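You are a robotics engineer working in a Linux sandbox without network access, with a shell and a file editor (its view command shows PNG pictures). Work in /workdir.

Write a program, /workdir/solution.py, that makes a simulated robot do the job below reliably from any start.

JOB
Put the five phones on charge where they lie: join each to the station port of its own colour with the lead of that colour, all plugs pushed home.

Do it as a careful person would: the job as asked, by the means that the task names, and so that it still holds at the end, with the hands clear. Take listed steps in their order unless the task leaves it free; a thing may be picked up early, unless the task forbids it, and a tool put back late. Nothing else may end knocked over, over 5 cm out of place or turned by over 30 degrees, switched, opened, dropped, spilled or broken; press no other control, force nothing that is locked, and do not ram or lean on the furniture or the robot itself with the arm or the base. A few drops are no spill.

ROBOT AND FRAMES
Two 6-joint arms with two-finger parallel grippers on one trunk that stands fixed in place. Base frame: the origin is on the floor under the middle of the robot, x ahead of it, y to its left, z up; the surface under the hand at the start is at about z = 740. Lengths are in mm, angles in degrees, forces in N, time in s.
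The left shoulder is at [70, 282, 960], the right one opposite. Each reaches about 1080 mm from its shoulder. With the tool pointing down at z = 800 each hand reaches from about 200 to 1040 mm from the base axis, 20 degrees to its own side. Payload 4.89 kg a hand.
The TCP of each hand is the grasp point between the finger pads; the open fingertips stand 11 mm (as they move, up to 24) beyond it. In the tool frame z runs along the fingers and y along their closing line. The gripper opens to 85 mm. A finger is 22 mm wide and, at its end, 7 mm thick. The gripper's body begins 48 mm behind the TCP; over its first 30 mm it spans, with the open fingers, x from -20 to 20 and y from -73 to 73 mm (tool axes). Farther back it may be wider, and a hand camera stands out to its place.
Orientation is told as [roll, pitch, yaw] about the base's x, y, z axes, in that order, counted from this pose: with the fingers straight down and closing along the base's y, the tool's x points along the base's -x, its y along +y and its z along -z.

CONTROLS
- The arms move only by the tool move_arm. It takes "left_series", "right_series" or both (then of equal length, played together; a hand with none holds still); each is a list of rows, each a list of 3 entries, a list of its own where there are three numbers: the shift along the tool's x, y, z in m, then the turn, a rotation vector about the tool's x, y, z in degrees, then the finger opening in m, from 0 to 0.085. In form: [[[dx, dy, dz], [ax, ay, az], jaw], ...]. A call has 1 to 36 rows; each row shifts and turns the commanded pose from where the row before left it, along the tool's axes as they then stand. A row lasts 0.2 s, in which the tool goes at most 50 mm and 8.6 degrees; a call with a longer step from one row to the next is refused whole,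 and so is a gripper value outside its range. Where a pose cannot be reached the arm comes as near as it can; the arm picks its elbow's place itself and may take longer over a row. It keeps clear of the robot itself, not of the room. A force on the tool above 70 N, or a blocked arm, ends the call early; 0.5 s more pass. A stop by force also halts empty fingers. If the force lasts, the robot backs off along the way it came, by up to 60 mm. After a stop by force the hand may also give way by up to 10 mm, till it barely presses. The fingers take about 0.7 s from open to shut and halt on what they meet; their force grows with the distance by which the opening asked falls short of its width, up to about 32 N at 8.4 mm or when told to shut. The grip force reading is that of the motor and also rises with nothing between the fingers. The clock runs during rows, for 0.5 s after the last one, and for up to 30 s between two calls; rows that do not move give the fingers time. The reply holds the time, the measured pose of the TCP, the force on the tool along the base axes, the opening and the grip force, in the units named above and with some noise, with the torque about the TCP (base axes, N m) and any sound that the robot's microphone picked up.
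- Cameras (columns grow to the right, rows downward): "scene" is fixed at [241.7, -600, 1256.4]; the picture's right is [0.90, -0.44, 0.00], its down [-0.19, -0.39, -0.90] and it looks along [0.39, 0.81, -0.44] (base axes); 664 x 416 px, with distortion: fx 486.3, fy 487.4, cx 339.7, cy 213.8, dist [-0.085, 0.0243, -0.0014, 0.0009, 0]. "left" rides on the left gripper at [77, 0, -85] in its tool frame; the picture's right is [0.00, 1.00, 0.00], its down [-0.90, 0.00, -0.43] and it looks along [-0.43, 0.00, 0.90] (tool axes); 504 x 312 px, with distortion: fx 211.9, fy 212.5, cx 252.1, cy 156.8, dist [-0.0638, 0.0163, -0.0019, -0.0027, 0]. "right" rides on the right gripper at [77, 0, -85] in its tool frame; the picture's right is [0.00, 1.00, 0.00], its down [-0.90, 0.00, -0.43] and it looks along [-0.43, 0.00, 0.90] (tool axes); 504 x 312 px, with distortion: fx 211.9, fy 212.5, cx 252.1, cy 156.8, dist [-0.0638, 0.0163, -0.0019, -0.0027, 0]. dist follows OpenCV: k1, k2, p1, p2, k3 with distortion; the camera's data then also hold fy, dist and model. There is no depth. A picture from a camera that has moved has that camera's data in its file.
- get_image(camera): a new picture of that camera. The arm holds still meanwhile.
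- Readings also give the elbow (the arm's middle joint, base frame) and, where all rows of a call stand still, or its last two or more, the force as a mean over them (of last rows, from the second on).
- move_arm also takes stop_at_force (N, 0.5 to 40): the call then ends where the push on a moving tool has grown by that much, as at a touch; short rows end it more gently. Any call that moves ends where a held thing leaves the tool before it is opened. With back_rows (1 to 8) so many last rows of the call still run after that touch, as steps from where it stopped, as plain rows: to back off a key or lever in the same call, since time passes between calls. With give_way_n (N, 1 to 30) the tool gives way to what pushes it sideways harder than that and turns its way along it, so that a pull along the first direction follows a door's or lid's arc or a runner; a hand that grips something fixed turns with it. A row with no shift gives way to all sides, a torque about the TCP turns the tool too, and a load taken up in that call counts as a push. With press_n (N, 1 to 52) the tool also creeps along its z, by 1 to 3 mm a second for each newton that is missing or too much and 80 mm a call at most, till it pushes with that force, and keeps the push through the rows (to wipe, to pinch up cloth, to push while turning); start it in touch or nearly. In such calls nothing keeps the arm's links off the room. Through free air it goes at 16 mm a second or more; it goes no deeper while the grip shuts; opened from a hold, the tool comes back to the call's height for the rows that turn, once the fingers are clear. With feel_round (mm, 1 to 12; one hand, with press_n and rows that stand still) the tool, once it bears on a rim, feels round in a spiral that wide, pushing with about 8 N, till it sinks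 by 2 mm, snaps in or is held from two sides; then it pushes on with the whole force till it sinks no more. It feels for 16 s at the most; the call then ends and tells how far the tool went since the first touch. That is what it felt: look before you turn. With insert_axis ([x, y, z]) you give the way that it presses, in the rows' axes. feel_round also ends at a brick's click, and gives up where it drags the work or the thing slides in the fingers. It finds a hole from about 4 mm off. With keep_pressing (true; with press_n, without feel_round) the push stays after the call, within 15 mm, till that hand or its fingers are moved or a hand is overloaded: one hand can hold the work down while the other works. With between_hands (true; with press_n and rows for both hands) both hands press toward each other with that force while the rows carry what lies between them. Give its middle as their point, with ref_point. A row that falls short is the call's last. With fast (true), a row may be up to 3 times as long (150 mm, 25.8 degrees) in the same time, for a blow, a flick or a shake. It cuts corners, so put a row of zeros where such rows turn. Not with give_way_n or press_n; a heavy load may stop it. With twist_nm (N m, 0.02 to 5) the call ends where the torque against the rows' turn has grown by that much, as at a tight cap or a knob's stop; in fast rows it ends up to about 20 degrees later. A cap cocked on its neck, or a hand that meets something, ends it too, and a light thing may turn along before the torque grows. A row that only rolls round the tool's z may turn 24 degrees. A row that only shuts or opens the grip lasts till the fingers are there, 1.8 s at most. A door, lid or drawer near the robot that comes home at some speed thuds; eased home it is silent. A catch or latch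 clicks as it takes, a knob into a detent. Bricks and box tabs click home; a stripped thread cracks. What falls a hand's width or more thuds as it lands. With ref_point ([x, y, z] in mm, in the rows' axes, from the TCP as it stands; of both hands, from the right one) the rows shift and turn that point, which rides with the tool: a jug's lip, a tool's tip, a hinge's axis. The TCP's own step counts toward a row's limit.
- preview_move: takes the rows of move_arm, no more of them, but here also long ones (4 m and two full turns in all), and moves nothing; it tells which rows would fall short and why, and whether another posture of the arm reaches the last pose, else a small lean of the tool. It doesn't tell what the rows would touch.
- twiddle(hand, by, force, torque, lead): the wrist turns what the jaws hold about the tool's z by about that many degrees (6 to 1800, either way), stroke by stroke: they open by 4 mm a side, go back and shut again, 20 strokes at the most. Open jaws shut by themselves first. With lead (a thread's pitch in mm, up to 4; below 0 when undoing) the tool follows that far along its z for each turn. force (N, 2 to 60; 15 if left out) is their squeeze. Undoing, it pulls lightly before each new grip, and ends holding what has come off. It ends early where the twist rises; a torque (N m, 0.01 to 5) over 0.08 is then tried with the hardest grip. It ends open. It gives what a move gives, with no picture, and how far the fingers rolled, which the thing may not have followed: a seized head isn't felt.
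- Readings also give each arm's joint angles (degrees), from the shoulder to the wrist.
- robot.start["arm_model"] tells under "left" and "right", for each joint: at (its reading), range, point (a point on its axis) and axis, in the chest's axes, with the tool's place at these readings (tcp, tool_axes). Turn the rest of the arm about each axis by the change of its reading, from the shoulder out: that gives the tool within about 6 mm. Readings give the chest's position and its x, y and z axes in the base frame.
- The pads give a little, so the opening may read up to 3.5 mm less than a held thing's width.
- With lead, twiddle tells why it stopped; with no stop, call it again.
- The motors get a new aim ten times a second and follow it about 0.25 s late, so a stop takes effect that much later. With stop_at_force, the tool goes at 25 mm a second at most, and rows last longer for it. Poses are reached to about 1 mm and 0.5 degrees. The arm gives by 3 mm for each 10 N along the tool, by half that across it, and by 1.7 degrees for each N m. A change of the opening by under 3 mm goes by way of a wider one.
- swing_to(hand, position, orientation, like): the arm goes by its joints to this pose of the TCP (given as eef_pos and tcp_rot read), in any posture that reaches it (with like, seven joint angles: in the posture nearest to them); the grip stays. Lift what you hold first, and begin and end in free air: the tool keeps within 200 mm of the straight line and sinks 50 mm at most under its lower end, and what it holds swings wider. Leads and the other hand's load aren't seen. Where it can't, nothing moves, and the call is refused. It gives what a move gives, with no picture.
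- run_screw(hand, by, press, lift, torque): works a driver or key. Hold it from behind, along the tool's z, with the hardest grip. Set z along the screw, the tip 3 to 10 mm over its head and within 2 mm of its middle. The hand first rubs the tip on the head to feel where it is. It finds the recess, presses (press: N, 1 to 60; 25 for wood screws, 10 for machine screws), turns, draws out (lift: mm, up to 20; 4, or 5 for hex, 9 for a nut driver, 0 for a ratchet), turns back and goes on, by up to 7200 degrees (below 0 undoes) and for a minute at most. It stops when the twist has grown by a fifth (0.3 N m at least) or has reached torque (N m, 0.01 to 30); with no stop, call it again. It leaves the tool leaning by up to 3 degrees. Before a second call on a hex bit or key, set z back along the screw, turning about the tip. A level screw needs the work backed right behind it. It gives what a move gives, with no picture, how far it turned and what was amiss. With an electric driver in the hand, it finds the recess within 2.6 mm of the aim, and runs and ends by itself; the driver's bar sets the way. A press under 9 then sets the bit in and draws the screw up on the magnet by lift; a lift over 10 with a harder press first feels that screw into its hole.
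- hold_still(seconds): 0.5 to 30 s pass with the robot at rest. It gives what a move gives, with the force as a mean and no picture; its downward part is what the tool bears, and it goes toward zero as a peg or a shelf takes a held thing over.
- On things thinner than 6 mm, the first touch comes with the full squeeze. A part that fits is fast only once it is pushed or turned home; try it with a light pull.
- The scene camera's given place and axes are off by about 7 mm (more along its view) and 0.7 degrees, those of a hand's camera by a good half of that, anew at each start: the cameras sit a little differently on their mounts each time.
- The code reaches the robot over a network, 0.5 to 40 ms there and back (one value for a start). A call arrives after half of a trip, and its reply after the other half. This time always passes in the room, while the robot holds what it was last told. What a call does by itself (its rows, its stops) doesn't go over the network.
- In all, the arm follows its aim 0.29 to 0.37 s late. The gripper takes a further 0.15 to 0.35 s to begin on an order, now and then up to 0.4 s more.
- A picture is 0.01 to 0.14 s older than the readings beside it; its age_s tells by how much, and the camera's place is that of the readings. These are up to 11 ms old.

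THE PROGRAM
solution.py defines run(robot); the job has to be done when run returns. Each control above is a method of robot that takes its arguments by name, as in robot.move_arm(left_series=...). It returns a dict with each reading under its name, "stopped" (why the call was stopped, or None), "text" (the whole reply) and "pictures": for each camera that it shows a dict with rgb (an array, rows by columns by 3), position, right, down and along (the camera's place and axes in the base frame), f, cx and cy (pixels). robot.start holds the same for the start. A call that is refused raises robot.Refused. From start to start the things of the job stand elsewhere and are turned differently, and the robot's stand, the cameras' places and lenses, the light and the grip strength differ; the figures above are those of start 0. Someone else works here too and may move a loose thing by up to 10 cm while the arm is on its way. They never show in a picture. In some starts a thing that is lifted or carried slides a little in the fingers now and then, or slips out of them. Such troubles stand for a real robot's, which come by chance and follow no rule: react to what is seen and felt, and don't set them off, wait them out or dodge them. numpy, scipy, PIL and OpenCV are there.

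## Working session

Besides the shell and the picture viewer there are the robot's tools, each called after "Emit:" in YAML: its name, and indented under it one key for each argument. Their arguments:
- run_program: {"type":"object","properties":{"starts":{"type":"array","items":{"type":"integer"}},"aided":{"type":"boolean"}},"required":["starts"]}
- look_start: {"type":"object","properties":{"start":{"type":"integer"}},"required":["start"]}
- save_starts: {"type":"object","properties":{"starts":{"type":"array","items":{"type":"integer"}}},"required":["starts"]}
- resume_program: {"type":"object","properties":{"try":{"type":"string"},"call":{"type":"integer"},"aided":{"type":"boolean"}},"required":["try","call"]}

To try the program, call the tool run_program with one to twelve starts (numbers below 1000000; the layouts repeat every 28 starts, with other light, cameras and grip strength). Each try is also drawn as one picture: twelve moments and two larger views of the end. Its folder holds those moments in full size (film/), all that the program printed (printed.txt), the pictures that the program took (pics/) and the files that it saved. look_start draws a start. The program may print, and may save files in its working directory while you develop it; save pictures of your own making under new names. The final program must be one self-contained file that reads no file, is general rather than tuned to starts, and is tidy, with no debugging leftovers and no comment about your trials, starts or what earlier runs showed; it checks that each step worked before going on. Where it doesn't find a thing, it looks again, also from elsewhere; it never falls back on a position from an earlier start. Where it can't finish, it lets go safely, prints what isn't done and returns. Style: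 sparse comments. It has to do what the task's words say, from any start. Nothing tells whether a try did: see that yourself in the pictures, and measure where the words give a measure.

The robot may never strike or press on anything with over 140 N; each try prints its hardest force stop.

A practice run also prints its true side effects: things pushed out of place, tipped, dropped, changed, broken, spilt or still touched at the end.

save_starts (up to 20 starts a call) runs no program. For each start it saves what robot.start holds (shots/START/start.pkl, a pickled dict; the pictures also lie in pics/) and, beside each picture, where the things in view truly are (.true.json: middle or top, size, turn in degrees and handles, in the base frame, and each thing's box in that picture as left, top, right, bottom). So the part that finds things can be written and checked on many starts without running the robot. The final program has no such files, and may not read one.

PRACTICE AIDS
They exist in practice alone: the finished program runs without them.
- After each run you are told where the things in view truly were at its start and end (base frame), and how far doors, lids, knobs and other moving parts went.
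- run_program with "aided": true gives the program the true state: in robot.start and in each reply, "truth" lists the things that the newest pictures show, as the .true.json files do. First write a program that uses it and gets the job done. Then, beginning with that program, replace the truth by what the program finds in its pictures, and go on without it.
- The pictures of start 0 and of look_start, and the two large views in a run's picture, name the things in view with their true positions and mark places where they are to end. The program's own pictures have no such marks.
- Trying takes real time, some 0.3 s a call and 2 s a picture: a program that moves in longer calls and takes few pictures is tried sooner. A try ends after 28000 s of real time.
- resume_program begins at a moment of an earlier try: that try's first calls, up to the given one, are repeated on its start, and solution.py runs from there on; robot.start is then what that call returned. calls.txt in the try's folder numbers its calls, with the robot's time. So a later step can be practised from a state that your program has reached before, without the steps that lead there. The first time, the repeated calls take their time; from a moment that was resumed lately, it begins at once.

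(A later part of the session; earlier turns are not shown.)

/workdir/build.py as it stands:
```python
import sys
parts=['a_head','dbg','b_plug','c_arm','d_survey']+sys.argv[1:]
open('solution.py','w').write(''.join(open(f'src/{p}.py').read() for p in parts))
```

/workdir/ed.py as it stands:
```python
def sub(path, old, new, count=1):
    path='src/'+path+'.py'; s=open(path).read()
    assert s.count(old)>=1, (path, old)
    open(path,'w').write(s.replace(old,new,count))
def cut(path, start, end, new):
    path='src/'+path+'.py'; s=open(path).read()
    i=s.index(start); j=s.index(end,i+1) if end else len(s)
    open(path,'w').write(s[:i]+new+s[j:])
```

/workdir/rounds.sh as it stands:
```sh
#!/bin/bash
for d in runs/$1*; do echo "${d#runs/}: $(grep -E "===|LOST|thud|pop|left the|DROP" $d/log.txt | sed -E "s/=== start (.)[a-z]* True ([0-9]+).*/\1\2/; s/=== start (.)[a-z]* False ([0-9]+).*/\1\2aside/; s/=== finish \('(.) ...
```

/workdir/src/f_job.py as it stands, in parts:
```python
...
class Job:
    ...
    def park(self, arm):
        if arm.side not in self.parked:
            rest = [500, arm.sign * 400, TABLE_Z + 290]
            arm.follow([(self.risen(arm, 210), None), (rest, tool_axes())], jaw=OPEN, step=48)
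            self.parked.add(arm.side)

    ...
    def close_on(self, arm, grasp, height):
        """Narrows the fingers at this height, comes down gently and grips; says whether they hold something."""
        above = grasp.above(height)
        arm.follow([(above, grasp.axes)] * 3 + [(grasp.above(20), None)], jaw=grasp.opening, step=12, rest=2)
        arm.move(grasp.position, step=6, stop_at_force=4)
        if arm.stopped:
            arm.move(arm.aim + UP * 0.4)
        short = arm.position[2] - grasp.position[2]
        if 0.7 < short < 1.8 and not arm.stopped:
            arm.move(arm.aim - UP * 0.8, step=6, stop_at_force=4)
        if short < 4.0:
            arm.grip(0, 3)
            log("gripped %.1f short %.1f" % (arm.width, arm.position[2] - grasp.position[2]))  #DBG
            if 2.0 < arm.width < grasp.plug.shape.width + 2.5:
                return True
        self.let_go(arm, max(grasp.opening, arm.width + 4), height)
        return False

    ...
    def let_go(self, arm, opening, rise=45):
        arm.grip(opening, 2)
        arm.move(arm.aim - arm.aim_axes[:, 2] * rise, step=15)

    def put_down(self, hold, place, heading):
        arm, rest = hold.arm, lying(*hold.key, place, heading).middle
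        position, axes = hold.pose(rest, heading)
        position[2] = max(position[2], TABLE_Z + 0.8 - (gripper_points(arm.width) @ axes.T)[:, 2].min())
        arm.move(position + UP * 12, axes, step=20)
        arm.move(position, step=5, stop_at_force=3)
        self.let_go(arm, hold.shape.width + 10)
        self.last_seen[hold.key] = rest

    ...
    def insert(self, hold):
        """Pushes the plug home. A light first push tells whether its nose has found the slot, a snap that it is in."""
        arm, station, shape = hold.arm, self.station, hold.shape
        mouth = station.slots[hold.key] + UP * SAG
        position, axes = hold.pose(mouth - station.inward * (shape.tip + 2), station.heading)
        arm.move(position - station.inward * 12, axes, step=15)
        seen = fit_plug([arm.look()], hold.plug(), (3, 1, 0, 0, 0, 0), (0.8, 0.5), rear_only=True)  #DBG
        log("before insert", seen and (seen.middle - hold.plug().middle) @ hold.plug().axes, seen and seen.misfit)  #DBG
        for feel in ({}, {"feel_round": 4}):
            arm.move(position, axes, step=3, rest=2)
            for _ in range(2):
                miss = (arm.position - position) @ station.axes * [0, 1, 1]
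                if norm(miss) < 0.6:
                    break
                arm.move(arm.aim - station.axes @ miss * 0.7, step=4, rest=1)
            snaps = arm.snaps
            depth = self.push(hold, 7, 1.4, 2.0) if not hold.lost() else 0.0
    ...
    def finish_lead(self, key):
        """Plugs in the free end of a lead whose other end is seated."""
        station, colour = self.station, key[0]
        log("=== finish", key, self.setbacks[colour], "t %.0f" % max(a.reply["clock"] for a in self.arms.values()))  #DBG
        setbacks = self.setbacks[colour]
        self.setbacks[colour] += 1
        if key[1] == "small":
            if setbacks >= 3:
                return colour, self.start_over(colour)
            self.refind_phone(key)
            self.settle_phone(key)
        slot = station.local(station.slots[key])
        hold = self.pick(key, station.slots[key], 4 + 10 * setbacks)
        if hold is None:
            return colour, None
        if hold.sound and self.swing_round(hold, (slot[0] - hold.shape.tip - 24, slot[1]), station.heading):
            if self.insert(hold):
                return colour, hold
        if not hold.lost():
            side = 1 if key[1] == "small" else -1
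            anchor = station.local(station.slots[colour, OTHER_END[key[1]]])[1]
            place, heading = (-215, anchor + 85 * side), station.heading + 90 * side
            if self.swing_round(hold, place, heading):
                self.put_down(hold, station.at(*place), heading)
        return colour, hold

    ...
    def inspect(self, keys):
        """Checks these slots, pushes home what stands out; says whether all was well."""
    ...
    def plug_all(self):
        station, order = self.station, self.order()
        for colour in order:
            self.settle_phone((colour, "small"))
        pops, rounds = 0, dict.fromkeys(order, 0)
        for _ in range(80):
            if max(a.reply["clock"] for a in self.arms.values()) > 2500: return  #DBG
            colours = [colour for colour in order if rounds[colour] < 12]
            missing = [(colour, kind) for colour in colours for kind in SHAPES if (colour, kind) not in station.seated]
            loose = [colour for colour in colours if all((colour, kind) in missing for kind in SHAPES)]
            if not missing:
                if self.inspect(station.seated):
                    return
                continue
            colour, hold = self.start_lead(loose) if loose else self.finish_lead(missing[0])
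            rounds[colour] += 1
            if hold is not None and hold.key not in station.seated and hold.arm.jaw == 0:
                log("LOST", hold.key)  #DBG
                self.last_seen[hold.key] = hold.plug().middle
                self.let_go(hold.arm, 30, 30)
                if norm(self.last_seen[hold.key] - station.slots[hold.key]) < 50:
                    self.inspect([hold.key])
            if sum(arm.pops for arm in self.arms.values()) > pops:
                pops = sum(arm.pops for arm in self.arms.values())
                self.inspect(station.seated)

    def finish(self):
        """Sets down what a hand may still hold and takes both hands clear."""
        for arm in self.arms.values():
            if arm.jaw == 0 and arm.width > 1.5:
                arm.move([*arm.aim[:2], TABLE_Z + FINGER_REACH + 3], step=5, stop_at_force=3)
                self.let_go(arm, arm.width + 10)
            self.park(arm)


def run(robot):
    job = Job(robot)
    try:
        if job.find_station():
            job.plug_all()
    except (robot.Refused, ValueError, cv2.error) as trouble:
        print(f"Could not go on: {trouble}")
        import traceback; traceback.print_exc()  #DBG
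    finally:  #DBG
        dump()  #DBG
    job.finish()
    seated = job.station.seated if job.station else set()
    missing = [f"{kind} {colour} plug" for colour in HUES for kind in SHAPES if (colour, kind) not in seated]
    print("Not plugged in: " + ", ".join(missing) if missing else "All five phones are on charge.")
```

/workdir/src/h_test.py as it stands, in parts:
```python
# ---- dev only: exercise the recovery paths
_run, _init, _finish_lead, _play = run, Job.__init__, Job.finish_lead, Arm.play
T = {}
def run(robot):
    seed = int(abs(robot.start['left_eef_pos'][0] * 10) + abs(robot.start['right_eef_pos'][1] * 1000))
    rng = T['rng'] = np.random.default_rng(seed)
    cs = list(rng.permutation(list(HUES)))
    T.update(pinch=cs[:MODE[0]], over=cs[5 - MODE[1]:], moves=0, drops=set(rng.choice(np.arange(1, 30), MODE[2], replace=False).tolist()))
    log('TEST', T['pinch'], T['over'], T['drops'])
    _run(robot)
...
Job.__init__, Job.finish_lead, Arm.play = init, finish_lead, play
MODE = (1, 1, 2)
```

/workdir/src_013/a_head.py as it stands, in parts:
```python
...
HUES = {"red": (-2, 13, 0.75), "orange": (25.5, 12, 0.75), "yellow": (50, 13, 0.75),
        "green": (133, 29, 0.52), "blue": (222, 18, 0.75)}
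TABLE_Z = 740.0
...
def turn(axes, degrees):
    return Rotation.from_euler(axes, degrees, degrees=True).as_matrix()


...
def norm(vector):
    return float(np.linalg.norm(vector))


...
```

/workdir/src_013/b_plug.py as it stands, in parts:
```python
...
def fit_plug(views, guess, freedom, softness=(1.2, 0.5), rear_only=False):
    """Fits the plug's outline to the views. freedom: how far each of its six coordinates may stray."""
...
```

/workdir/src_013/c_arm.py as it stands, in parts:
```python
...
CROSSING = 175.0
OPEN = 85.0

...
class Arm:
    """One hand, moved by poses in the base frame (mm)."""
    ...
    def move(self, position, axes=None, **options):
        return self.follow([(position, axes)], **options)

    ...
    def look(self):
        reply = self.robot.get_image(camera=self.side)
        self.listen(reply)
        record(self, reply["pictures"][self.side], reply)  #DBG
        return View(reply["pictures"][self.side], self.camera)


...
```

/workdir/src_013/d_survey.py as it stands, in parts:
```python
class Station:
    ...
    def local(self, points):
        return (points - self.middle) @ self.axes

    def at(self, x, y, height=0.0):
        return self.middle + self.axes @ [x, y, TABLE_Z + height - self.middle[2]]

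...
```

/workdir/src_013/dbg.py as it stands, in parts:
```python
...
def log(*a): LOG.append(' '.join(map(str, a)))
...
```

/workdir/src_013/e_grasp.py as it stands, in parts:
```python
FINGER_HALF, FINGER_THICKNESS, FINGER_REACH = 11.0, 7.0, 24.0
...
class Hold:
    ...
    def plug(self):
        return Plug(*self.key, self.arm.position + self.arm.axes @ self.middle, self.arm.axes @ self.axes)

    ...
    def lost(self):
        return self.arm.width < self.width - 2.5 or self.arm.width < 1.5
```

View /workdir/v/a.png

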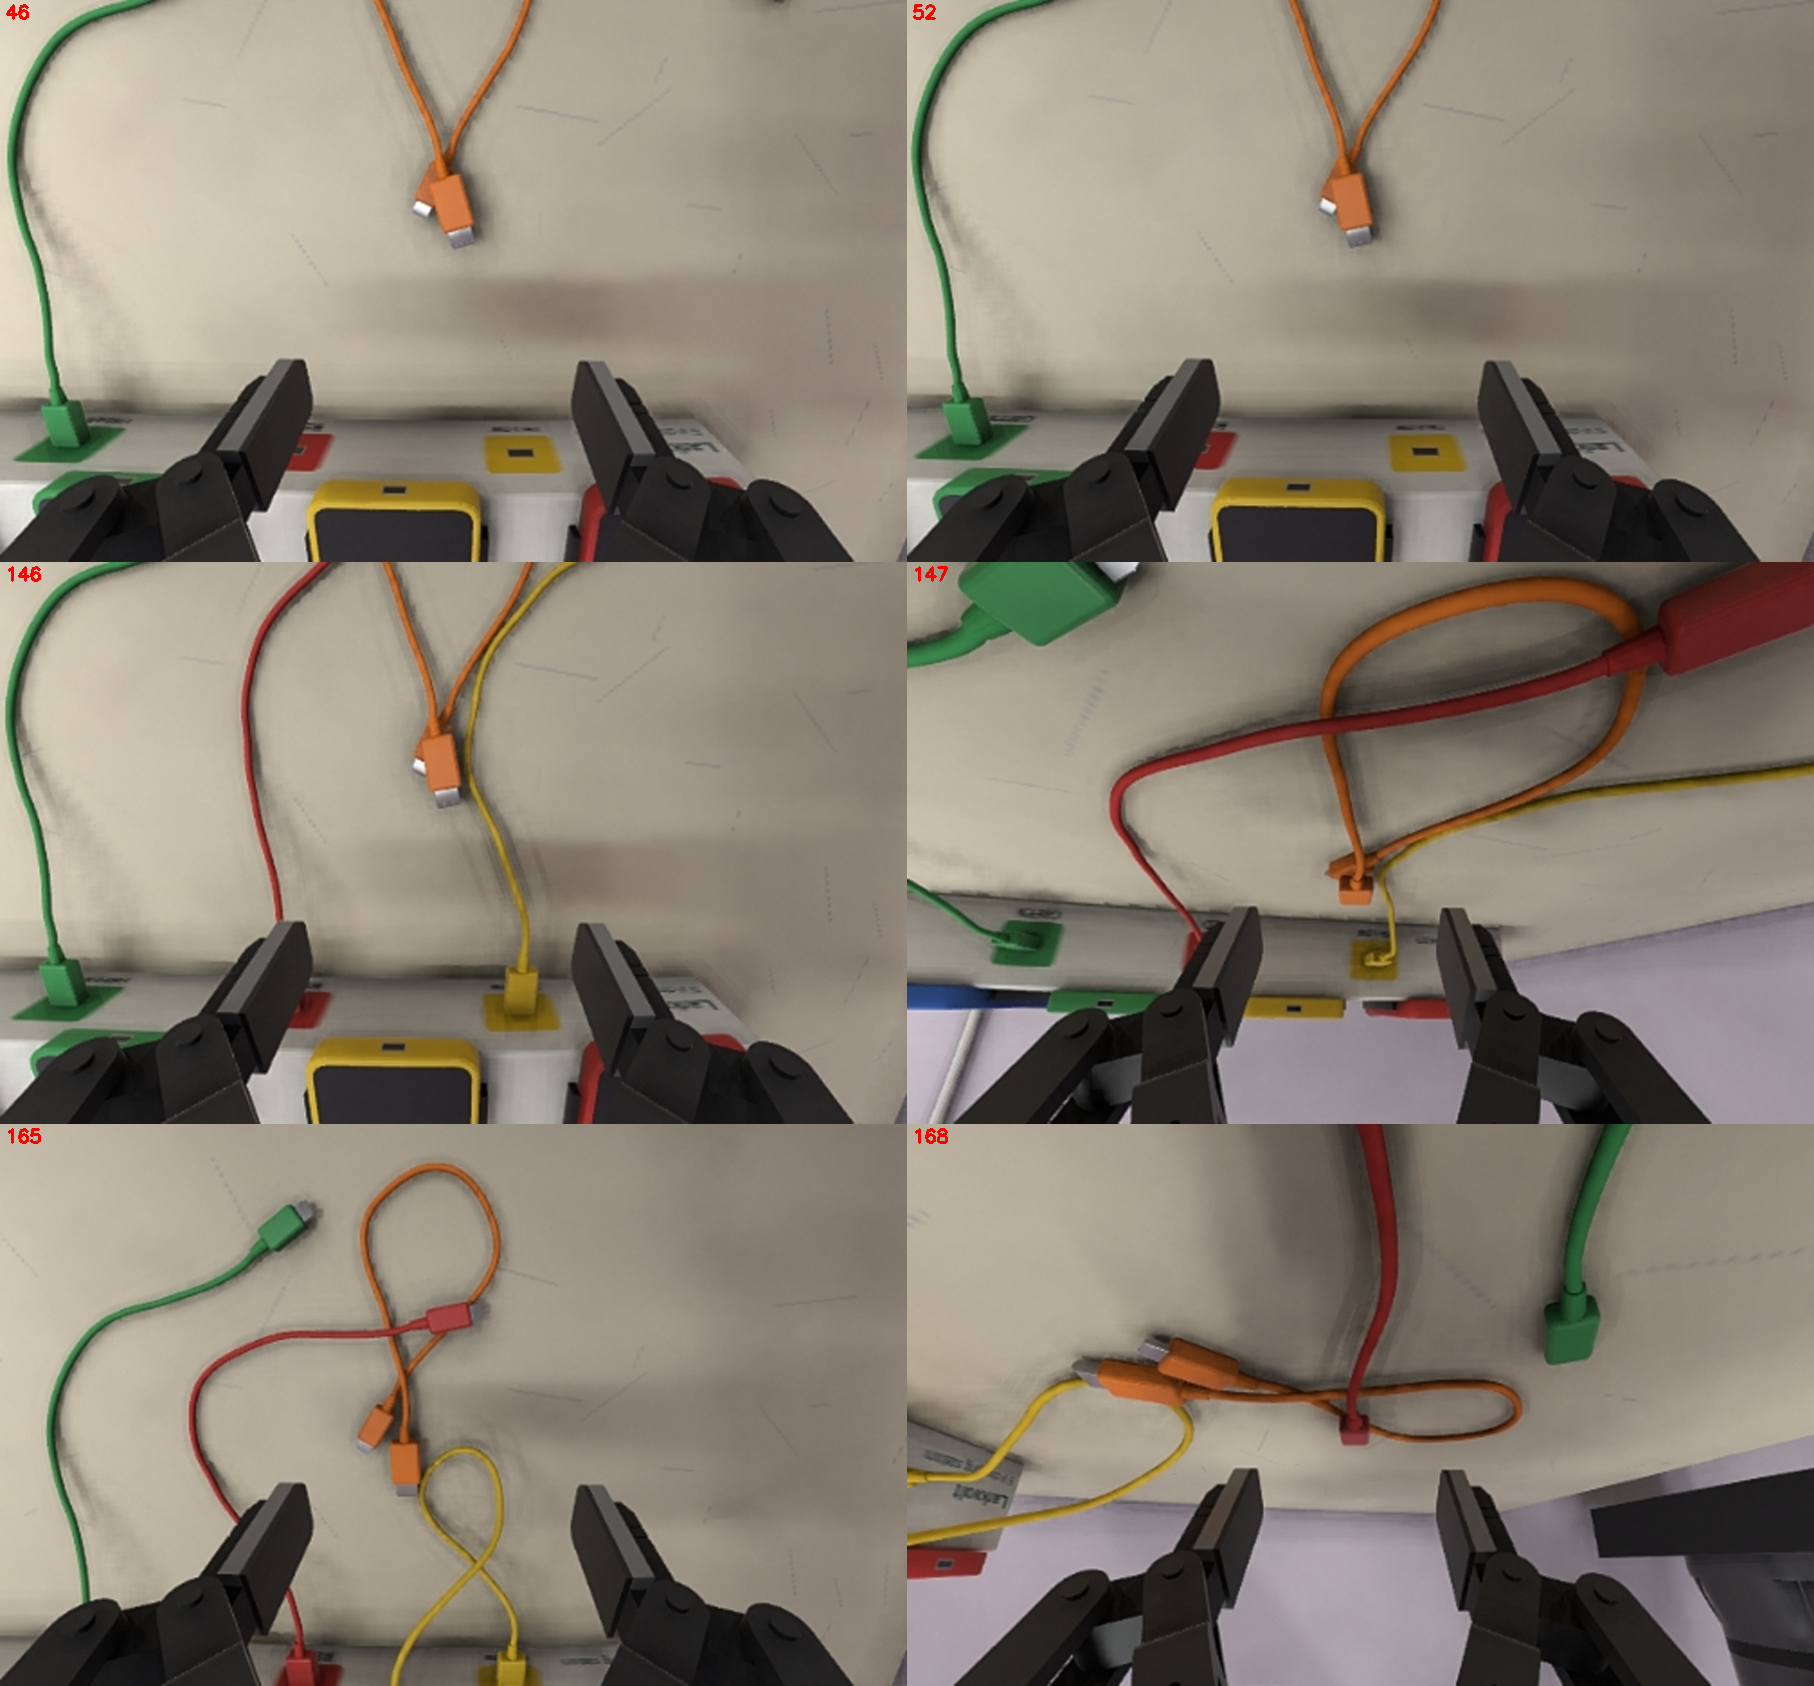

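```bash
cd /workdir; python3 - <<'E'
from ed import *
sub('c_arm','OPEN = 85.0','OPEN, EMPTY = 85.0, 0.7')
sub('e_grasp','return self.arm.width < self.width - 2.5 or self.arm.width < 1.5','return self.arm.width < (self.width - 2.5 if self.width > 7 else EMPTY)')
sub('f_job','if 2.0 < arm.width < grasp','if EMPTY < arm.width < grasp')
sub('f_job','''    def put_down(self''','''    def abandon(self, arm):
        """Opens the fingers; whatever they may still hold is first set down in front of the station."""
        if arm.width > EMPTY:
            x, y, _ = self.station.local(arm.aim)
            arm.move(self.station.at(min(x, -110), y, arm.aim[2] - TABLE_Z), step=10)
            arm.move(self.station.at(min(x, -110), y, FINGER_REACH + 4), step=10, stop_at_force=3)
        self.let_go(arm, arm.width + 14, 30)

    def put_down(self''')
sub('f_job','''            place, heading = (-215, anchor + 85 * side), station.heading + 90 * side
''','''            x, y = (-245, 60) if setbacks % 2 else (-215, 85)
            place, heading = (x, anchor + y * side), station.heading + 90 * side
''')
cut('f_job','''                self.last_seen[hold.key] = hold.plug().middle
                self.let_go(hold.arm, 30, 30)''','''            if sum(arm.pops''','''                self.abandon(hold.arm)
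                place = self.last_seen[hold.key] = hold.plug().middle
                if hold.key in station.slots and norm((place - station.slots[hold.key])[:2]) < 50:
                    self.inspect([hold.key])
''')
cut('f_job','''            if arm.jaw == 0 and arm.width > 1.5:''','''            self.park(arm)


def run''','''            if arm.jaw == 0:
                self.abandon(arm)
''')
sub('f_job','except (robot.Refused, ValueError, cv2.error) as trouble:','except Exception as trouble:')
sub('f_job','''        seen = fit_plug([arm.look()], hold.plug(), (3, 1, 0, 0, 0, 0), (0.8, 0.5), rear_only=True)  #DBG
        log("before insert", seen and (seen.middle - hold.plug().middle) @ hold.plug().axes, seen and seen.misfit)  #DBG
''','''        log("before insert")  #DBG
''')
sub('h_test','''Job.__init__, Job''','''_insert = Job.insert
def insert(self, hold):
    T['inserts'] = T.get('inserts', 0) + 1
    rng = T['rng']
    if T['inserts'] in T['slides']:
        shift, twist = rng.uniform(-1, 1, 3) * [4, 0, 4], rng.uniform(-1, 1) * 9
        log('SLIDE', shift, twist)
        hold.middle = hold.middle + hold.axes @ shift
        hold.axes = hold.axes @ turn('y', twist)
    return _insert(self, hold)
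Job.insert = insert
Job.__init__, Job''')
sub('h_test',"    log('TEST'","    T['slides'] = set(rng.choice(np.arange(1, 12), MODE[3], replace=False).tolist())\n    log('TEST'")
sub('h_test','MODE = (1, 1, 2)','MODE = (1, 0, 2, 3)')
E
sed -i 's/|DROP/|DROP|SLIDE/g' rounds.sh
python3 build.py e_grasp f_job h_test; python3 -c "import solution"
```

```text
Traceback (most recent call last):
  File "<string>", line 1, in <module>
    import solution
  File "/workdir/solution.py", line 1406, in <module>
    _run, _init, _finish_lead, _play = run, _insert = Job.insert
    ^^^^^^^^^^^^^^^^^^^^^^^^^^^^^^^^
TypeError: cannot unpack non-iterable function object
```

Emit:
run_program:
  starts: [24,26,3,9,11,17]
  aided: true

```text
start 24: the program crashed; ended at 0 s after 0 calls; force stops 0; side effects: none; picture: runs/015_start24/film.png
truly, at the start (base frame, mm): red charging lead middle [562.0, 421.0, 742.0]; small red plug middle [652.0, 449.0, 744.0], turned -89.0 degrees; wide red plug middle [652.0, 395.0, 744.0], turned -89.0 degrees; green charging lead middle [578.0, 296.0, 742.0]; small green plug middle [671.0, 312.0, 744.0], turned -97.0 degrees; wide green plug middle [664.0, 259.0, 744.0], turned -97.0 degrees; yellow charging lead middle [624.0, 124.0, 742.0]; small yellow plug middle [705.0, 171.0, 744.0], turned -76.0 degrees; wide yellow plug middle [718.0, 119.0, 744.0], turned -76.0 degrees; orange charging lead middle [637.0, -9.0, 742.0]; small orange plug middle [704.0, 56.0, 744.0], turned -62.0 degrees; wide orange plug middle [729.0, 8.0, 744.0], turned -62.0 degrees; blue charging lead middle [553.0, -56.0, 743.0]; small blue plug middle [646.0, -29.0, 745.0], turned -90.0 degrees; wide blue plug middle [640.0, -86.0, 744.0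], turned -90.0 degrees; orange cased phone middle [837.0, -42.0, 809.0], turned -90.0 degrees
truly, at the end (base frame, mm): red charging lead middle [562.0, 421.0, 742.0]; small red plug middle [652.0, 449.0, 744.0], turned -89.0 degrees; wide red plug middle [652.0, 395.0, 744.0], turned -89.0 degrees; green charging lead middle [578.0, 296.0, 742.0]; small green plug middle [671.0, 312.0, 744.0], turned -97.0 degrees; wide green plug middle [664.0, 259.0, 744.0], turned -97.0 degrees; yellow charging lead middle [624.0, 124.0, 742.0]; small yellow plug middle [705.0, 171.0, 744.0], turned -76.0 degrees; wide yellow plug middle [718.0, 119.0, 744.0], turned -76.0 degrees; orange charging lead middle [637.0, -9.0, 742.0]; small orange plug middle [704.0, 56.0, 744.0], turned -62.0 degrees; wide orange plug middle [729.0, 8.0, 744.0], turned -62.0 degrees; blue charging lead middle [553.0, -56.0, 743.0]; small blue plug middle [646.0, -29.0, 745.0], turned -90.0 degrees; wide blue plug middle [640.0, -86.0, 744.0], turned -90.0 degrees; orange cased phone middle [837.0, -42.0, 809.0], turned -90.0 degrees
Traceback (most recent call last):
  File "solution.py", line 1406, in <module>
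    _run, _init, _finish_lead, _play = run, _insert = Job.insert
    ^^^^^^^^^^^^^^^^^^^^^^^^^^^^^^^^
TypeError: cannot unpack non-iterable function object

start 26: the program crashed; ended at 0 s after 0 calls; force stops 0; side effects: none; picture: runs/015_start26/film.png
truly, at the start (base frame, mm): red charging lead middle [597.0, 329.0, 742.0]; small red plug middle [690.0, 347.0, 744.0], turned -96.0 degrees; wide red plug middle [683.0, 293.0, 744.0], turned -96.0 degrees; green charging lead middle [651.0, 149.0, 742.0]; small green plug middle [724.0, 209.0, 744.0], turned -67.0 degrees; wide green plug middle [745.0, 159.0, 744.0], turned -67.0 degrees; yellow charging lead middle [621.0, 54.0, 742.0]; small yellow plug middle [706.0, 96.0, 744.0], turned -80.0 degrees; wide yellow plug middle [712.0, 43.0, 744.0], turned -81.0 degrees; orange charging lead middle [618.0, -33.0, 743.0]; small orange plug middle [706.0, -26.0, 744.0], turned -105.0 degrees; wide orange plug middle [702.0, -87.0, 744.0], turned -111.0 degrees; blue charging lead middle [666.0, -132.0, 742.0]; small blue plug middle [759.0, -141.0, 744.0], turned -111.0 degrees; wide blue plug middle [739.0, -191.0, 744.0], turned -111.0 degrees; yellow cased phone middle [888.0, 230.0, 809.0], turned -90.0 degrees
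truly, at the end (base frame, mm): red charging lead middle [597.0, 329.0, 742.0]; small red plug middle [690.0, 347.0, 744.0], turned -96.0 degrees; wide red plug middle [683.0, 293.0, 744.0], turned -96.0 degrees; green charging lead middle [651.0, 149.0, 742.0]; small green plug middle [724.0, 209.0, 744.0], turned -67.0 degrees; wide green plug middle [745.0, 159.0, 744.0], turned -67.0 degrees; yellow charging lead middle [621.0, 54.0, 742.0]; small yellow plug middle [706.0, 96.0, 744.0], turned -80.0 degrees; wide yellow plug middle [712.0, 43.0, 744.0], turned -81.0 degrees; orange charging lead middle [618.0, -33.0, 743.0]; small orange plug middle [706.0, -26.0, 744.0], turned -105.0 degrees; wide orange plug middle [702.0, -87.0, 744.0], turned -111.0 degrees; blue charging lead middle [666.0, -132.0, 742.0]; small blue plug middle [759.0, -141.0, 744.0], turned -111.0 degrees; wide blue plug middle [739.0, -191.0, 744.0], turned -111.0 degrees; yellow cased phone middle [888.0, 230.0, 809.0], turned -90.0 degrees
Traceback (most recent call last):
  File "solution.py", line 1406, in <module>
    _run, _init, _finish_lead, _play = run, _insert = Job.insert
    ^^^^^^^^^^^^^^^^^^^^^^^^^^^^^^^^
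TypeError: cannot unpack non-iterable function object

start 3: the program crashed; ended at 0 s after 0 calls; force stops 0; side effects: none; picture: runs/015_start3/film.png
truly, at the start (base frame, mm): red charging lead middle [686.0, 284.0, 742.0]; small red plug middle [753.0, 355.0, 744.0], turned -59.0 degrees; wide red plug middle [772.0, 306.0, 744.0], turned -59.0 degrees; green charging lead middle [675.0, 178.0, 742.0]; small green plug middle [757.0, 203.0, 744.0], turned -91.0 degrees; wide green plug middle [770.0, 172.0, 744.0], turned -83.0 degrees; yellow charging lead middle [692.0, 75.0, 742.0]; small yellow plug middle [786.0, 86.0, 744.0], turned -100.0 degrees; wide yellow plug middle [776.0, 33.0, 744.0], turned -100.0 degrees; orange charging lead middle [637.0, -55.0, 742.0]; small orange plug middle [723.0, -16.0, 744.0], turned -82.0 degrees; wide orange plug middle [730.0, -69.0, 744.0], turned -82.0 degrees; blue charging lead middle [674.0, -183.0, 742.0]; small blue plug middle [760.0, -147.0, 744.0], turned -84.0 degrees; wide blue plug middle [766.0, -201.0, 744.0], turned -84.0 degrees; red cased phone middle [888.0, 354.0, 809.0], turned -90.0 degrees
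truly, at the end (base frame, mm): red charging lead middle [686.0, 284.0, 742.0]; small red plug middle [753.0, 355.0, 744.0], turned -59.0 degrees; wide red plug middle [772.0, 306.0, 744.0], turned -59.0 degrees; green charging lead middle [675.0, 178.0, 742.0]; small green plug middle [757.0, 203.0, 744.0], turned -91.0 degrees; wide green plug middle [770.0, 172.0, 744.0], turned -83.0 degrees; yellow charging lead middle [692.0, 75.0, 742.0]; small yellow plug middle [786.0, 86.0, 744.0], turned -100.0 degrees; wide yellow plug middle [776.0, 33.0, 744.0], turned -100.0 degrees; orange charging lead middle [637.0, -55.0, 742.0]; small orange plug middle [723.0, -16.0, 744.0], turned -82.0 degrees; wide orange plug middle [730.0, -69.0, 744.0], turned -82.0 degrees; blue charging lead middle [674.0, -183.0, 742.0]; small blue plug middle [760.0, -147.0, 744.0], turned -84.0 degrees; wide blue plug middle [766.0, -201.0, 744.0], turned -84.0 degrees; red cased phone middle [888.0, 354.0, 809.0], turned -90.0 degrees
Traceback (most recent call last):
  File "solution.py", line 1406, in <module>
    _run, _init, _finish_lead, _play = run, _insert = Job.insert
    ^^^^^^^^^^^^^^^^^^^^^^^^^^^^^^^^
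TypeError: cannot unpack non-iterable function object

start 9: the program crashed; ended at 0 s after 0 calls; force stops 0; side effects: none; picture: runs/015_start9/film.png
truly, at the start (base frame, mm): red charging lead middle [617.0, 326.0, 742.0]; small red plug middle [712.0, 327.0, 744.0], turned -106.0 degrees; wide red plug middle [696.0, 275.0, 744.0], turned -106.0 degrees; green charging lead middle [575.0, 163.0, 742.0]; small green plug middle [660.0, 206.0, 744.0], turned -78.0 degrees; wide green plug middle [667.0, 152.0, 744.0], turned -79.0 degrees; yellow charging lead middle [654.0, 146.0, 744.0]; small yellow plug middle [739.0, 181.0, 744.0], turned -84.0 degrees; wide yellow plug middle [747.0, 129.0, 745.0], turned -85.0 degrees; orange charging lead middle [648.0, 96.0, 744.0]; small orange plug middle [740.0, 75.0, 744.0], turned -119.0 degrees; wide orange plug middle [713.0, 29.0, 744.0], turned -119.0 degrees; blue charging lead middle [619.0, -35.0, 742.0]; small blue plug middle [709.0, -62.0, 744.0], turned -123.0 degrees; wide blue plug middle [679.0, -107.0, 744.0], turned -123.0 degrees; red cased phone middle [838.0, 354.0, 809.0], turned -90.0 degrees
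truly, at the end (base frame, mm): red charging lead middle [617.0, 326.0, 742.0]; small red plug middle [712.0, 327.0, 744.0], turned -106.0 degrees; wide red plug middle [696.0, 275.0, 744.0], turned -106.0 degrees; green charging lead middle [575.0, 163.0, 742.0]; small green plug middle [660.0, 206.0, 744.0], turned -78.0 degrees; wide green plug middle [667.0, 152.0, 744.0], turned -79.0 degrees; yellow charging lead middle [654.0, 146.0, 744.0]; small yellow plug middle [739.0, 181.0, 744.0], turned -84.0 degrees; wide yellow plug middle [747.0, 129.0, 745.0], turned -85.0 degrees; orange charging lead middle [648.0, 96.0, 744.0]; small orange plug middle [740.0, 75.0, 744.0], turned -119.0 degrees; wide orange plug middle [713.0, 29.0, 744.0], turned -119.0 degrees; blue charging lead middle [619.0, -35.0, 742.0]; small blue plug middle [709.0, -62.0, 744.0], turned -123.0 degrees; wide blue plug middle [679.0, -107.0, 744.0], turned -123.0 degrees; red cased phone middle [838.0, 354.0, 809.0], turned -90.0 degrees
Traceback (most recent call last):
  File "solution.py", line 1406, in <module>
    _run, _init, _finish_lead, _play = run, _insert = Job.insert
    ^^^^^^^^^^^^^^^^^^^^^^^^^^^^^^^^
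TypeError: cannot unpack non-iterable function object

start 11: the program crashed; ended at 0 s after 0 calls; force stops 0; side effects: none; picture: runs/015_start11/film.png
truly, at the start (base frame, mm): red charging lead middle [700.0, 309.0, 742.0]; small red plug middle [777.0, 363.0, 744.0], turned -71.0 degrees; wide red plug middle [794.0, 312.0, 744.0], turned -71.0 degrees; green charging lead middle [702.0, 212.0, 742.0]; small green plug middle [796.0, 219.0, 744.0], turned -103.0 degrees; wide green plug middle [784.0, 166.0, 744.0], turned -103.0 degrees; yellow charging lead middle [745.0, 41.0, 743.0]; small yellow plug middle [824.0, 90.0, 744.0], turned -76.0 degrees; wide yellow plug middle [839.0, 38.0, 744.0], turned -76.0 degrees; orange charging lead middle [707.0, -7.0, 743.0]; small orange plug middle [799.0, -20.0, 745.0], turned -115.0 degrees; wide orange plug middle [778.0, -68.0, 744.0], turned -114.0 degrees; blue charging lead middle [653.0, -175.0, 742.0]; small blue plug middle [739.0, -138.0, 744.0], turned -83.0 degrees; wide blue plug middle [745.0, -192.0, 744.0], turned -83.0 degrees
truly, at the end (base frame, mm): red charging lead middle [700.0, 309.0, 742.0]; small red plug middle [777.0, 363.0, 744.0], turned -71.0 degrees; wide red plug middle [794.0, 312.0, 744.0], turned -71.0 degrees; green charging lead middle [702.0, 212.0, 742.0]; small green plug middle [796.0, 219.0, 744.0], turned -103.0 degrees; wide green plug middle [784.0, 166.0, 744.0], turned -103.0 degrees; yellow charging lead middle [745.0, 41.0, 743.0]; small yellow plug middle [824.0, 90.0, 744.0], turned -76.0 degrees; wide yellow plug middle [839.0, 38.0, 744.0], turned -76.0 degrees; orange charging lead middle [707.0, -7.0, 743.0]; small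 orange plug middle [799.0, -20.0, 745.0], turned -115.0 degrees; wide orange plug middle [778.0, -68.0, 744.0], turned -114.0 degrees; blue charging lead middle [653.0, -175.0, 742.0]; small blue plug middle [739.0, -138.0, 744.0], turned -83.0 degrees; wide blue plug middle [745.0, -192.0, 744.0], turned -83.0 degrees
Traceback (most recent call last):
  File "solution.py", line 1406, in <module>
    _run, _init, _finish_lead, _play = run, _insert = Job.insert
    ^^^^^^^^^^^^^^^^^^^^^^^^^^^^^^^^
TypeError: cannot unpack non-iterable function object

start 17: the program crashed; ended at 0 s after 0 calls; force stops 0; side effects: none; picture: runs/015_start17/film.png
truly, at the start (base frame, mm): red charging lead middle [720.0, 376.0, 742.0]; small red plug middle [806.0, 414.0, 744.0], turned -82.0 degrees; wide red plug middle [812.0, 361.0, 744.0], turned -82.0 degrees; green charging lead middle [750.0, 277.0, 742.0]; small green plug middle [834.0, 320.0, 744.0], turned -80.0 degrees; wide green plug middle [843.0, 267.0, 744.0], turned -80.0 degrees; yellow charging lead middle [714.0, 126.0, 742.0]; small yellow plug middle [784.0, 189.0, 744.0], turned -64.0 degrees; wide yellow plug middle [807.0, 140.0, 744.0], turned -64.0 degrees; orange charging lead middle [638.0, 75.0, 743.0]; small orange plug middle [725.0, 114.0, 745.0], turned -82.0 degrees; wide orange plug middle [730.0, 60.0, 744.0], turned -82.0 degrees; blue charging lead middle [758.0, -25.0, 742.0]; small blue plug middle [850.0, -8.0, 744.0], turned -95.0 degrees; wide blue plug middle [844.0, -61.0, 744.0], turned -95.0 degrees; red cased phone middle [938.0, 404.0, 809.0], turned -90.0 degrees
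truly, at the end (base frame, mm): red charging lead middle [720.0, 376.0, 742.0]; small red plug middle [806.0, 414.0, 744.0], turned -82.0 degrees; wide red plug middle [812.0, 361.0, 744.0], turned -82.0 degrees; green charging lead middle [750.0, 277.0, 742.0]; small green plug middle [834.0, 320.0, 744.0], turned -80.0 degrees; wide green plug middle [843.0, 267.0, 744.0], turned -80.0 degrees; yellow charging lead middle [714.0, 126.0, 742.0]; small yellow plug middle [784.0, 189.0, 744.0], turned -64.0 degrees; wide yellow plug middle [807.0, 140.0, 744.0], turned -64.0 degrees; orange charging lead middle [638.0, 75.0, 743.0]; small orange plug middle [725.0, 114.0, 745.0], turned -82.0 degrees; wide orange plug middle [730.0, 60.0, 744.0], turned -82.0 degrees; blue charging lead middle [758.0, -25.0, 742.0]; small blue plug middle [850.0, -8.0, 744.0], turned -95.0 degrees; wide blue plug middle [844.0, -61.0, 744.0], turned -95.0 degrees; red cased phone middle [938.0, 404.0, 809.0], turned -90.0 degrees
Traceback (most recent call last):
  File "solution.py", line 1406, in <module>
    _run, _init, _finish_lead, _play = run, _insert = Job.insert
    ^^^^^^^^^^^^^^^^^^^^^^^^^^^^^^^^
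TypeError: cannot unpack non-iterable function object
```

```bash
cd /workdir; cat > src/h_test.py <<'E'


# ---- dev only: exercise the recovery paths
_run, _init, _finish_lead, _play, _insert = run, Job.__init__, Job.finish_lead, Arm.play, Job.insert
T = {}
def run(robot):
    seed = int(abs(robot.start['left_eef_pos'][0] * 10) + abs(robot.start['right_eef_pos'][1] * 1000))
    rng = T['rng'] = np.random.default_rng(seed)
    cs = list(rng.permutation(list(HUES)))
    T.update(pinch=cs[:MODE[0]], over=cs[5 - MODE[1]:], moves=0, inserts=0, drops=set(rng.choice(np.arange(1, 30), MODE[2], replace=False).tolist()))
    T['slides'] = set(rng.choice(np.arange(1, 12), MODE[3], replace=False).tolist())
    log('TEST', T['pinch'], T['over'], T['drops'], T['slides'])
    _run(robot)
def init(self, robot):
    _init(self, robot)
    for c in T['pinch']: self.setbacks[c] = 2
def finish_lead(self, key):
    if key[0] in T['over'] and key[1] == 'small':
        T['over'].remove(key[0]); self.setbacks[key[0]] = 3
    return _finish_lead(self, key)
def play(self, rows, **options):
    if self.jaw == 0 and self.width > 1 and not options and len(rows) >= 10:
        T['moves'] += 1
        if T['moves'] in T['drops']:
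            k = int(T['rng'].integers(1, len(rows) - 6))
            rows = [[s, t, (self.width + 12) / 1000 if k <= i < k + 3 else j] for i, (s, t, j) in enumerate(rows)][:k + 6]
            log('DROP at row', k)
            _play(self, rows)
            self.stopped = 'test drop'
            self.aim, self.aim_axes, self.doubt = self.position, self.axes, 3.0
            return
    _play(self, rows, **options)
def insert(self, hold):
    T['inserts'] += 1
    if T['inserts'] in T['slides']:
        shift, twist = T['rng'].uniform(-1, 1, 3) * [4, 0, 4], T['rng'].uniform(-1, 1) * 9
        log('SLIDE', shift, twist)
        hold.middle = hold.middle + hold.axes @ shift
        hold.axes = hold.axes @ turn('y', twist)
    return _insert(self, hold)
Job.__init__, Job.finish_lead, Arm.play, Job.insert = init, finish_lead, play, insert
MODE = (1, 0, 2, 3)
E
python3 build.py e_grasp f_job h_test; python3 -c "import solution; print('ok')"
```

```text
ok
```

Emit:
run_program:
  starts: [24,26,3,9,11,17]
  aided: true

```text
start 24: the program ran to its end; ended at 630 s after 339 calls; force stops 0; side effects: none; picture: runs/016_start24/film.png
truly, at the start (base frame, mm): red charging lead middle [562.0, 421.0, 742.0]; small red plug middle [652.0, 449.0, 744.0], turned -89.0 degrees; wide red plug middle [652.0, 395.0, 744.0], turned -89.0 degrees; green charging lead middle [578.0, 296.0, 742.0]; small green plug middle [671.0, 312.0, 744.0], turned -97.0 degrees; wide green plug middle [664.0, 259.0, 744.0], turned -97.0 degrees; yellow charging lead middle [624.0, 124.0, 742.0]; small yellow plug middle [705.0, 171.0, 744.0], turned -76.0 degrees; wide yellow plug middle [718.0, 119.0, 744.0], turned -76.0 degrees; orange charging lead middle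 [637.0, -9.0, 742.0]; small orange plug middle [704.0, 56.0, 744.0], turned -62.0 degrees; wide orange plug middle [729.0, 8.0, 744.0], turned -62.0 degrees; blue charging lead middle [553.0, -56.0, 743.0]; small blue plug middle [646.0, -29.0, 745.0], turned -90.0 degrees; wide blue plug middle [640.0, -86.0, 744.0], turned -90.0 degrees; orange cased phone middle [837.0, -42.0, 809.0], turned -90.0 degrees
truly, at the end (base frame, mm): red charging lead middle [676.0, 360.0, 770.0]; small red plug middle [748.0, 454.0, 808.0], turned -90.0 degrees; wide red plug middle [757.0, 268.0, 772.0], turned -90.0 degrees; green charging lead middle [667.0, 175.0, 768.0]; small green plug middle [748.0, 206.0, 809.0], turned -90.0 degrees; wide green plug middle [757.0, 144.0, 772.0], turned -90.0 degrees; yellow charging lead middle [678.0, 356.0, 768.0]; small yellow plug middle [748.0, 330.0, 809.0], turned -90.0 degrees; wide yellow plug middle [757.0, 392.0, 772.0], turned -90.0 degrees; orange charging lead middle [677.0, -12.0, 768.0]; small orange plug middle [748.0, -42.0, 809.0], turned -90.0 degrees; wide orange plug middle [757.0, 20.0, 772.0], turned -90.0 degrees; blue charging lead middle [675.0, -14.0, 771.0]; small blue plug middle [748.0, 80.0, 809.0], turned -86.0 degrees; wide blue plug middle [757.0, -104.0, 772.0], turned -90.0 degrees; purple phone body middle [663.0, -329.0, 754.0], turned -92.0 degrees
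All five phones are on charge.

start 26: the program ran to its end; ended at 933 s after 491 calls; force stops 0; side effects: none; picture: runs/016_start26/film.png
truly, at the start (base frame, mm): red charging lead middle [597.0, 329.0, 742.0]; small red plug middle [690.0, 347.0, 744.0], turned -96.0 degrees; wide red plug middle [683.0, 293.0, 744.0], turned -96.0 degrees; green charging lead middle [651.0, 149.0, 742.0]; small green plug middle [724.0, 209.0, 744.0], turned -67.0 degrees; wide green plug middle [745.0, 159.0, 744.0], turned -67.0 degrees; yellow charging lead middle [621.0, 54.0, 742.0]; small yellow plug middle [706.0, 96.0, 744.0], turned -80.0 degrees; wide yellow plug middle [712.0, 43.0, 744.0], turned -81.0 degrees; orange charging lead middle [618.0, -33.0, 743.0]; small orange plug middle [706.0, -26.0, 744.0], turned -105.0 degrees; wide orange plug middle [702.0, -87.0, 744.0], turned -111.0 degrees; blue charging lead middle [666.0, -132.0, 742.0]; small blue plug middle [759.0, -141.0, 744.0], turned -111.0 degrees; wide blue plug middle [739.0, -191.0, 744.0], turned -111.0 degrees; yellow cased phone middle [888.0, 230.0, 809.0], turned -90.0 degrees
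truly, at the end (base frame, mm): red charging lead middle [726.0, 261.0, 773.0]; small red plug middle [799.0, 354.0, 809.0], turned -90.0 degrees; wide red plug middle [807.0, 168.0, 772.0], turned -90.0 degrees; green charging lead middle [739.0, 96.0, 775.0]; small green plug middle [798.0, 106.0, 809.0], turned 90.0 degrees; wide green plug middle [807.0, 44.0, 772.0], turned 90.0 degrees; yellow charging lead middle [727.0, 262.0, 770.0]; small yellow plug middle [798.0, 230.0, 809.0], turned -91.0 degrees; wide yellow plug middle [807.0, 292.0, 772.0], turned -90.0 degrees; orange charging lead middle [727.0, -113.0, 768.0]; small orange plug middle [798.0, -142.0, 809.0], turned -90.0 degrees; wide orange plug middle [807.0, -80.0, 772.0], turned -90.0 degrees; blue charging lead middle [726.0, -113.0, 771.0]; small blue plug middle [798.0, -19.0, 808.0], turned -89.0 degrees; wide blue plug middle [807.0, -204.0, 772.0], turned -90.0 degrees; purple phone body middle [713.0, -429.0, 754.0], turned -92.0 degrees
All five phones are on charge.

start 3: the program ran to its end; ended at 591 s after 313 calls; force stops 0; side effects: none; picture: runs/016_start3/film.png
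truly, at the start (base frame, mm): red charging lead middle [686.0, 284.0, 742.0]; small red plug middle [753.0, 355.0, 744.0], turned -59.0 degrees; wide red plug middle [772.0, 306.0, 744.0], turned -59.0 degrees; green charging lead middle [675.0, 178.0, 742.0]; small green plug middle [757.0, 203.0, 744.0], turned -91.0 degrees; wide green plug middle [770.0, 172.0, 744.0], turned -83.0 degrees; yellow charging lead middle [692.0, 75.0, 742.0]; small yellow plug middle [786.0, 86.0, 744.0], turned -100.0 degrees; wide yellow plug middle [776.0, 33.0, 744.0], turned -100.0 degrees; orange charging lead middle [637.0, -55.0, 742.0]; small orange plug middle [723.0, -16.0, 744.0], turned -82.0 degrees; wide orange plug middle [730.0, -69.0, 744.0], turned -82.0 degrees; blue charging lead middle [674.0, -183.0, 742.0]; small blue plug middle [760.0, -147.0, 744.0], turned -84.0 degrees; wide blue plug middle [766.0, -201.0, 744.0], turned -84.0 degrees; red cased phone middle [888.0, 354.0, 809.0], turned -90.0 degrees
truly, at the end (base frame, mm): red charging lead middle [726.0, 260.0, 774.0]; small red plug middle [799.0, 354.0, 809.0], turned -90.0 degrees; wide red plug middle [807.0, 168.0, 773.0], turned -90.0 degrees; green charging lead middle [717.0, 75.0, 767.0]; small green plug middle [798.0, 105.0, 809.0], turned -90.0 degrees; wide green plug middle [807.0, 44.0, 772.0], turned -90.0 degrees; yellow charging lead middle [727.0, 260.0, 769.0]; small yellow plug middle [798.0, 230.0, 809.0], turned -90.0 degrees; wide yellow plug middle [807.0, 292.0, 772.0], turned -90.0 degrees; orange charging lead middle [727.0, -113.0, 768.0]; small orange plug middle [798.0, -142.0, 808.0], turned -90.0 degrees; wide orange plug middle [807.0, -80.0, 772.0],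 turned -90.0 degrees; blue charging lead middle [726.0, -112.0, 773.0]; small blue plug middle [798.0, -18.0, 809.0], turned -90.0 degrees; wide blue plug middle [807.0, -204.0, 772.0], turned -90.0 degrees; purple phone body middle [713.0, -429.0, 754.0], turned -92.0 degrees
All five phones are on charge.

start 9: the program ran to its end; ended at 721 s after 381 calls; force stops 0; side effects: none; picture: runs/016_start9/film.png
truly, at the start (base frame, mm): red charging lead middle [617.0, 326.0, 742.0]; small red plug middle [712.0, 327.0, 744.0], turned -106.0 degrees; wide red plug middle [696.0, 275.0, 744.0], turned -106.0 degrees; green charging lead middle [575.0, 163.0, 742.0]; small green plug middle [660.0, 206.0, 744.0], turned -78.0 degrees; wide green plug middle [667.0, 152.0, 744.0], turned -79.0 degrees; yellow charging lead middle [654.0, 146.0, 744.0]; small yellow plug middle [739.0, 181.0, 744.0], turned -84.0 degrees; wide yellow plug middle [747.0, 129.0, 745.0], turned -85.0 degrees; orange charging lead middle [648.0, 96.0, 744.0]; small orange plug middle [740.0, 75.0, 744.0], turned -119.0 degrees; wide orange plug middle [713.0, 29.0, 744.0], turned -119.0 degrees; blue charging lead middle [619.0, -35.0, 742.0]; small blue plug middle [709.0, -62.0, 744.0], turned -123.0 degrees; wide blue plug middle [679.0, -107.0, 744.0], turned -123.0 degrees; red cased phone middle [838.0, 354.0, 809.0], turned -90.0 degrees
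truly, at the end (base frame, mm): red charging lead middle [677.0, 260.0, 771.0]; small red plug middle [749.0, 353.0, 809.0], turned -90.0 degrees; wide red plug middle [757.0, 168.0, 772.0], turned -90.0 degrees; green charging lead middle [667.0, 76.0, 769.0]; small green plug middle [748.0, 105.0, 810.0], turned -90.0 degrees; wide green plug middle [757.0, 44.0, 772.0], turned -90.0 degrees; yellow charging lead middle [678.0, 256.0, 767.0]; small yellow plug middle [748.0, 230.0, 809.0], turned -90.0 degrees; wide yellow plug middle [757.0, 292.0, 772.0], turned -90.0 degrees; orange charging lead middle [677.0, -115.0, 768.0]; small orange plug middle [748.0, -143.0, 809.0], turned -90.0 degrees; wide orange plug middle [757.0, -80.0, 772.0], turned -90.0 degrees; blue charging lead middle [676.0, -112.0, 773.0]; small blue plug middle [748.0, -18.0, 809.0], turned -90.0 degrees; wide blue plug middle [757.0, -204.0, 772.0], turned -90.0 degrees; purple phone body middle [663.0, -429.0, 754.0], turned -92.0 degrees
All five phones are on charge.

start 11: the program ran to its end; ended at 669 s after 347 calls; force stops 0; side effects: none; picture: runs/016_start11/film.png
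truly, at the start (base frame, mm): red charging lead middle [700.0, 309.0, 742.0]; small red plug middle [777.0, 363.0, 744.0], turned -71.0 degrees; wide red plug middle [794.0, 312.0, 744.0], turned -71.0 degrees; green charging lead middle [702.0, 212.0, 742.0]; small green plug middle [796.0, 219.0, 744.0], turned -103.0 degrees; wide green plug middle [784.0, 166.0, 744.0], turned -103.0 degrees; yellow charging lead middle [745.0, 41.0, 743.0]; small yellow plug middle [824.0, 90.0, 744.0], turned -76.0 degrees; wide yellow plug middle [839.0, 38.0, 744.0], turned -76.0 degrees; orange charging lead middle [707.0, -7.0, 743.0]; small orange plug middle [799.0, -20.0, 745.0], turned -115.0 degrees; wide orange plug middle [778.0, -68.0, 744.0], turned -114.0 degrees; blue charging lead middle [653.0, -175.0, 742.0]; small blue plug middle [739.0, -138.0, 744.0], turned -83.0 degrees; wide blue plug middle [745.0, -192.0, 744.0], turned -83.0 degrees
truly, at the end (base frame, mm): red charging lead middle [776.0, 260.0, 772.0]; small red plug middle [849.0, 354.0, 809.0], turned -90.0 degrees; wide red plug middle [857.0, 168.0, 772.0], turned -90.0 degrees; green charging lead middle [767.0, 73.0, 767.0]; small green plug middle [848.0, 106.0, 809.0], turned -90.0 degrees; wide green plug middle [857.0, 44.0, 772.0], turned -90.0 degrees; yellow charging lead middle [777.0, 259.0, 768.0]; small yellow plug middle [848.0, 230.0, 809.0], turned -90.0 degrees; wide yellow plug middle [857.0, 292.0, 772.0], turned -90.0 degrees; orange charging lead middle [777.0, -109.0, 767.0]; small orange plug middle [848.0, -142.0, 808.0], turned -90.0 degrees; wide orange plug middle [857.0, -80.0, 772.0], turned -90.0 degrees; blue charging lead middle [776.0, -112.0, 771.0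]; small blue plug middle [848.0, -18.0, 809.0], turned -90.0 degrees; wide blue plug middle [857.0, -204.0, 772.0], turned -90.0 degrees; purple phone body middle [763.0, -429.0, 754.0], turned -92.0 degrees
All five phones are on charge.

start 17: the program ran to its end; ended at 978 s after 487 calls; force stops 0; side effects: none; picture: runs/016_start17/film.png
truly, at the start (base frame, mm): red charging lead middle [720.0, 376.0, 742.0]; small red plug middle [806.0, 414.0, 744.0], turned -82.0 degrees; wide red plug middle [812.0, 361.0, 744.0], turned -82.0 degrees; green charging lead middle [750.0, 277.0, 742.0]; small green plug middle [834.0, 320.0, 744.0], turned -80.0 degrees; wide green plug middle [843.0, 267.0, 744.0], turned -80.0 degrees; yellow charging lead middle [714.0, 126.0, 742.0]; small yellow plug middle [784.0, 189.0, 744.0], turned -64.0 degrees; wide yellow plug middle [807.0, 140.0, 744.0], turned -64.0 degrees; orange charging lead middle [638.0, 75.0, 743.0]; small orange plug middle [725.0, 114.0, 745.0], turned -82.0 degrees; wide orange plug middle [730.0, 60.0, 744.0], turned -82.0 degrees; blue charging lead middle [758.0, -25.0, 742.0]; small blue plug middle [850.0, -8.0, 744.0], turned -95.0 degrees; wide blue plug middle [844.0, -61.0, 744.0], turned -95.0 degrees; red cased phone middle [938.0, 404.0, 809.0], turned -90.0 degrees
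truly, at the end (base frame, mm): red charging lead middle [776.0, 310.0, 772.0]; small red plug middle [849.0, 404.0, 809.0], turned -90.0 degrees; wide red plug middle [857.0, 218.0, 772.0], turned -90.0 degrees; green charging lead middle [776.0, 140.0, 777.0]; small green plug middle [848.0, 155.0, 809.0], turned 90.0 degrees; wide green plug middle [857.0, 94.0, 772.0], turned 90.0 degrees; yellow charging lead middle [777.0, 307.0, 768.0]; small yellow plug middle [848.0, 279.0, 808.0], turned -90.0 degrees; wide yellow plug middle [857.0, 342.0, 772.0], turned -90.0 degrees; orange charging lead middle [777.0, -62.0, 767.0]; small orange plug middle [848.0, -92.0, 808.0], turned -90.0 degrees; wide orange plug middle [857.0, -30.0, 772.0], turned -90.0 degrees; blue charging lead middle [777.0, -62.0, 771.0]; small blue plug middle [848.0, 32.0, 809.0], turned -90.0 degrees; purple phone body middle [763.0, -379.0, 754.0], turned -92.0 degrees; press pad middle [763.0, -531.0, 752.0], turned -88.0 degrees
All five phones are on charge.
```

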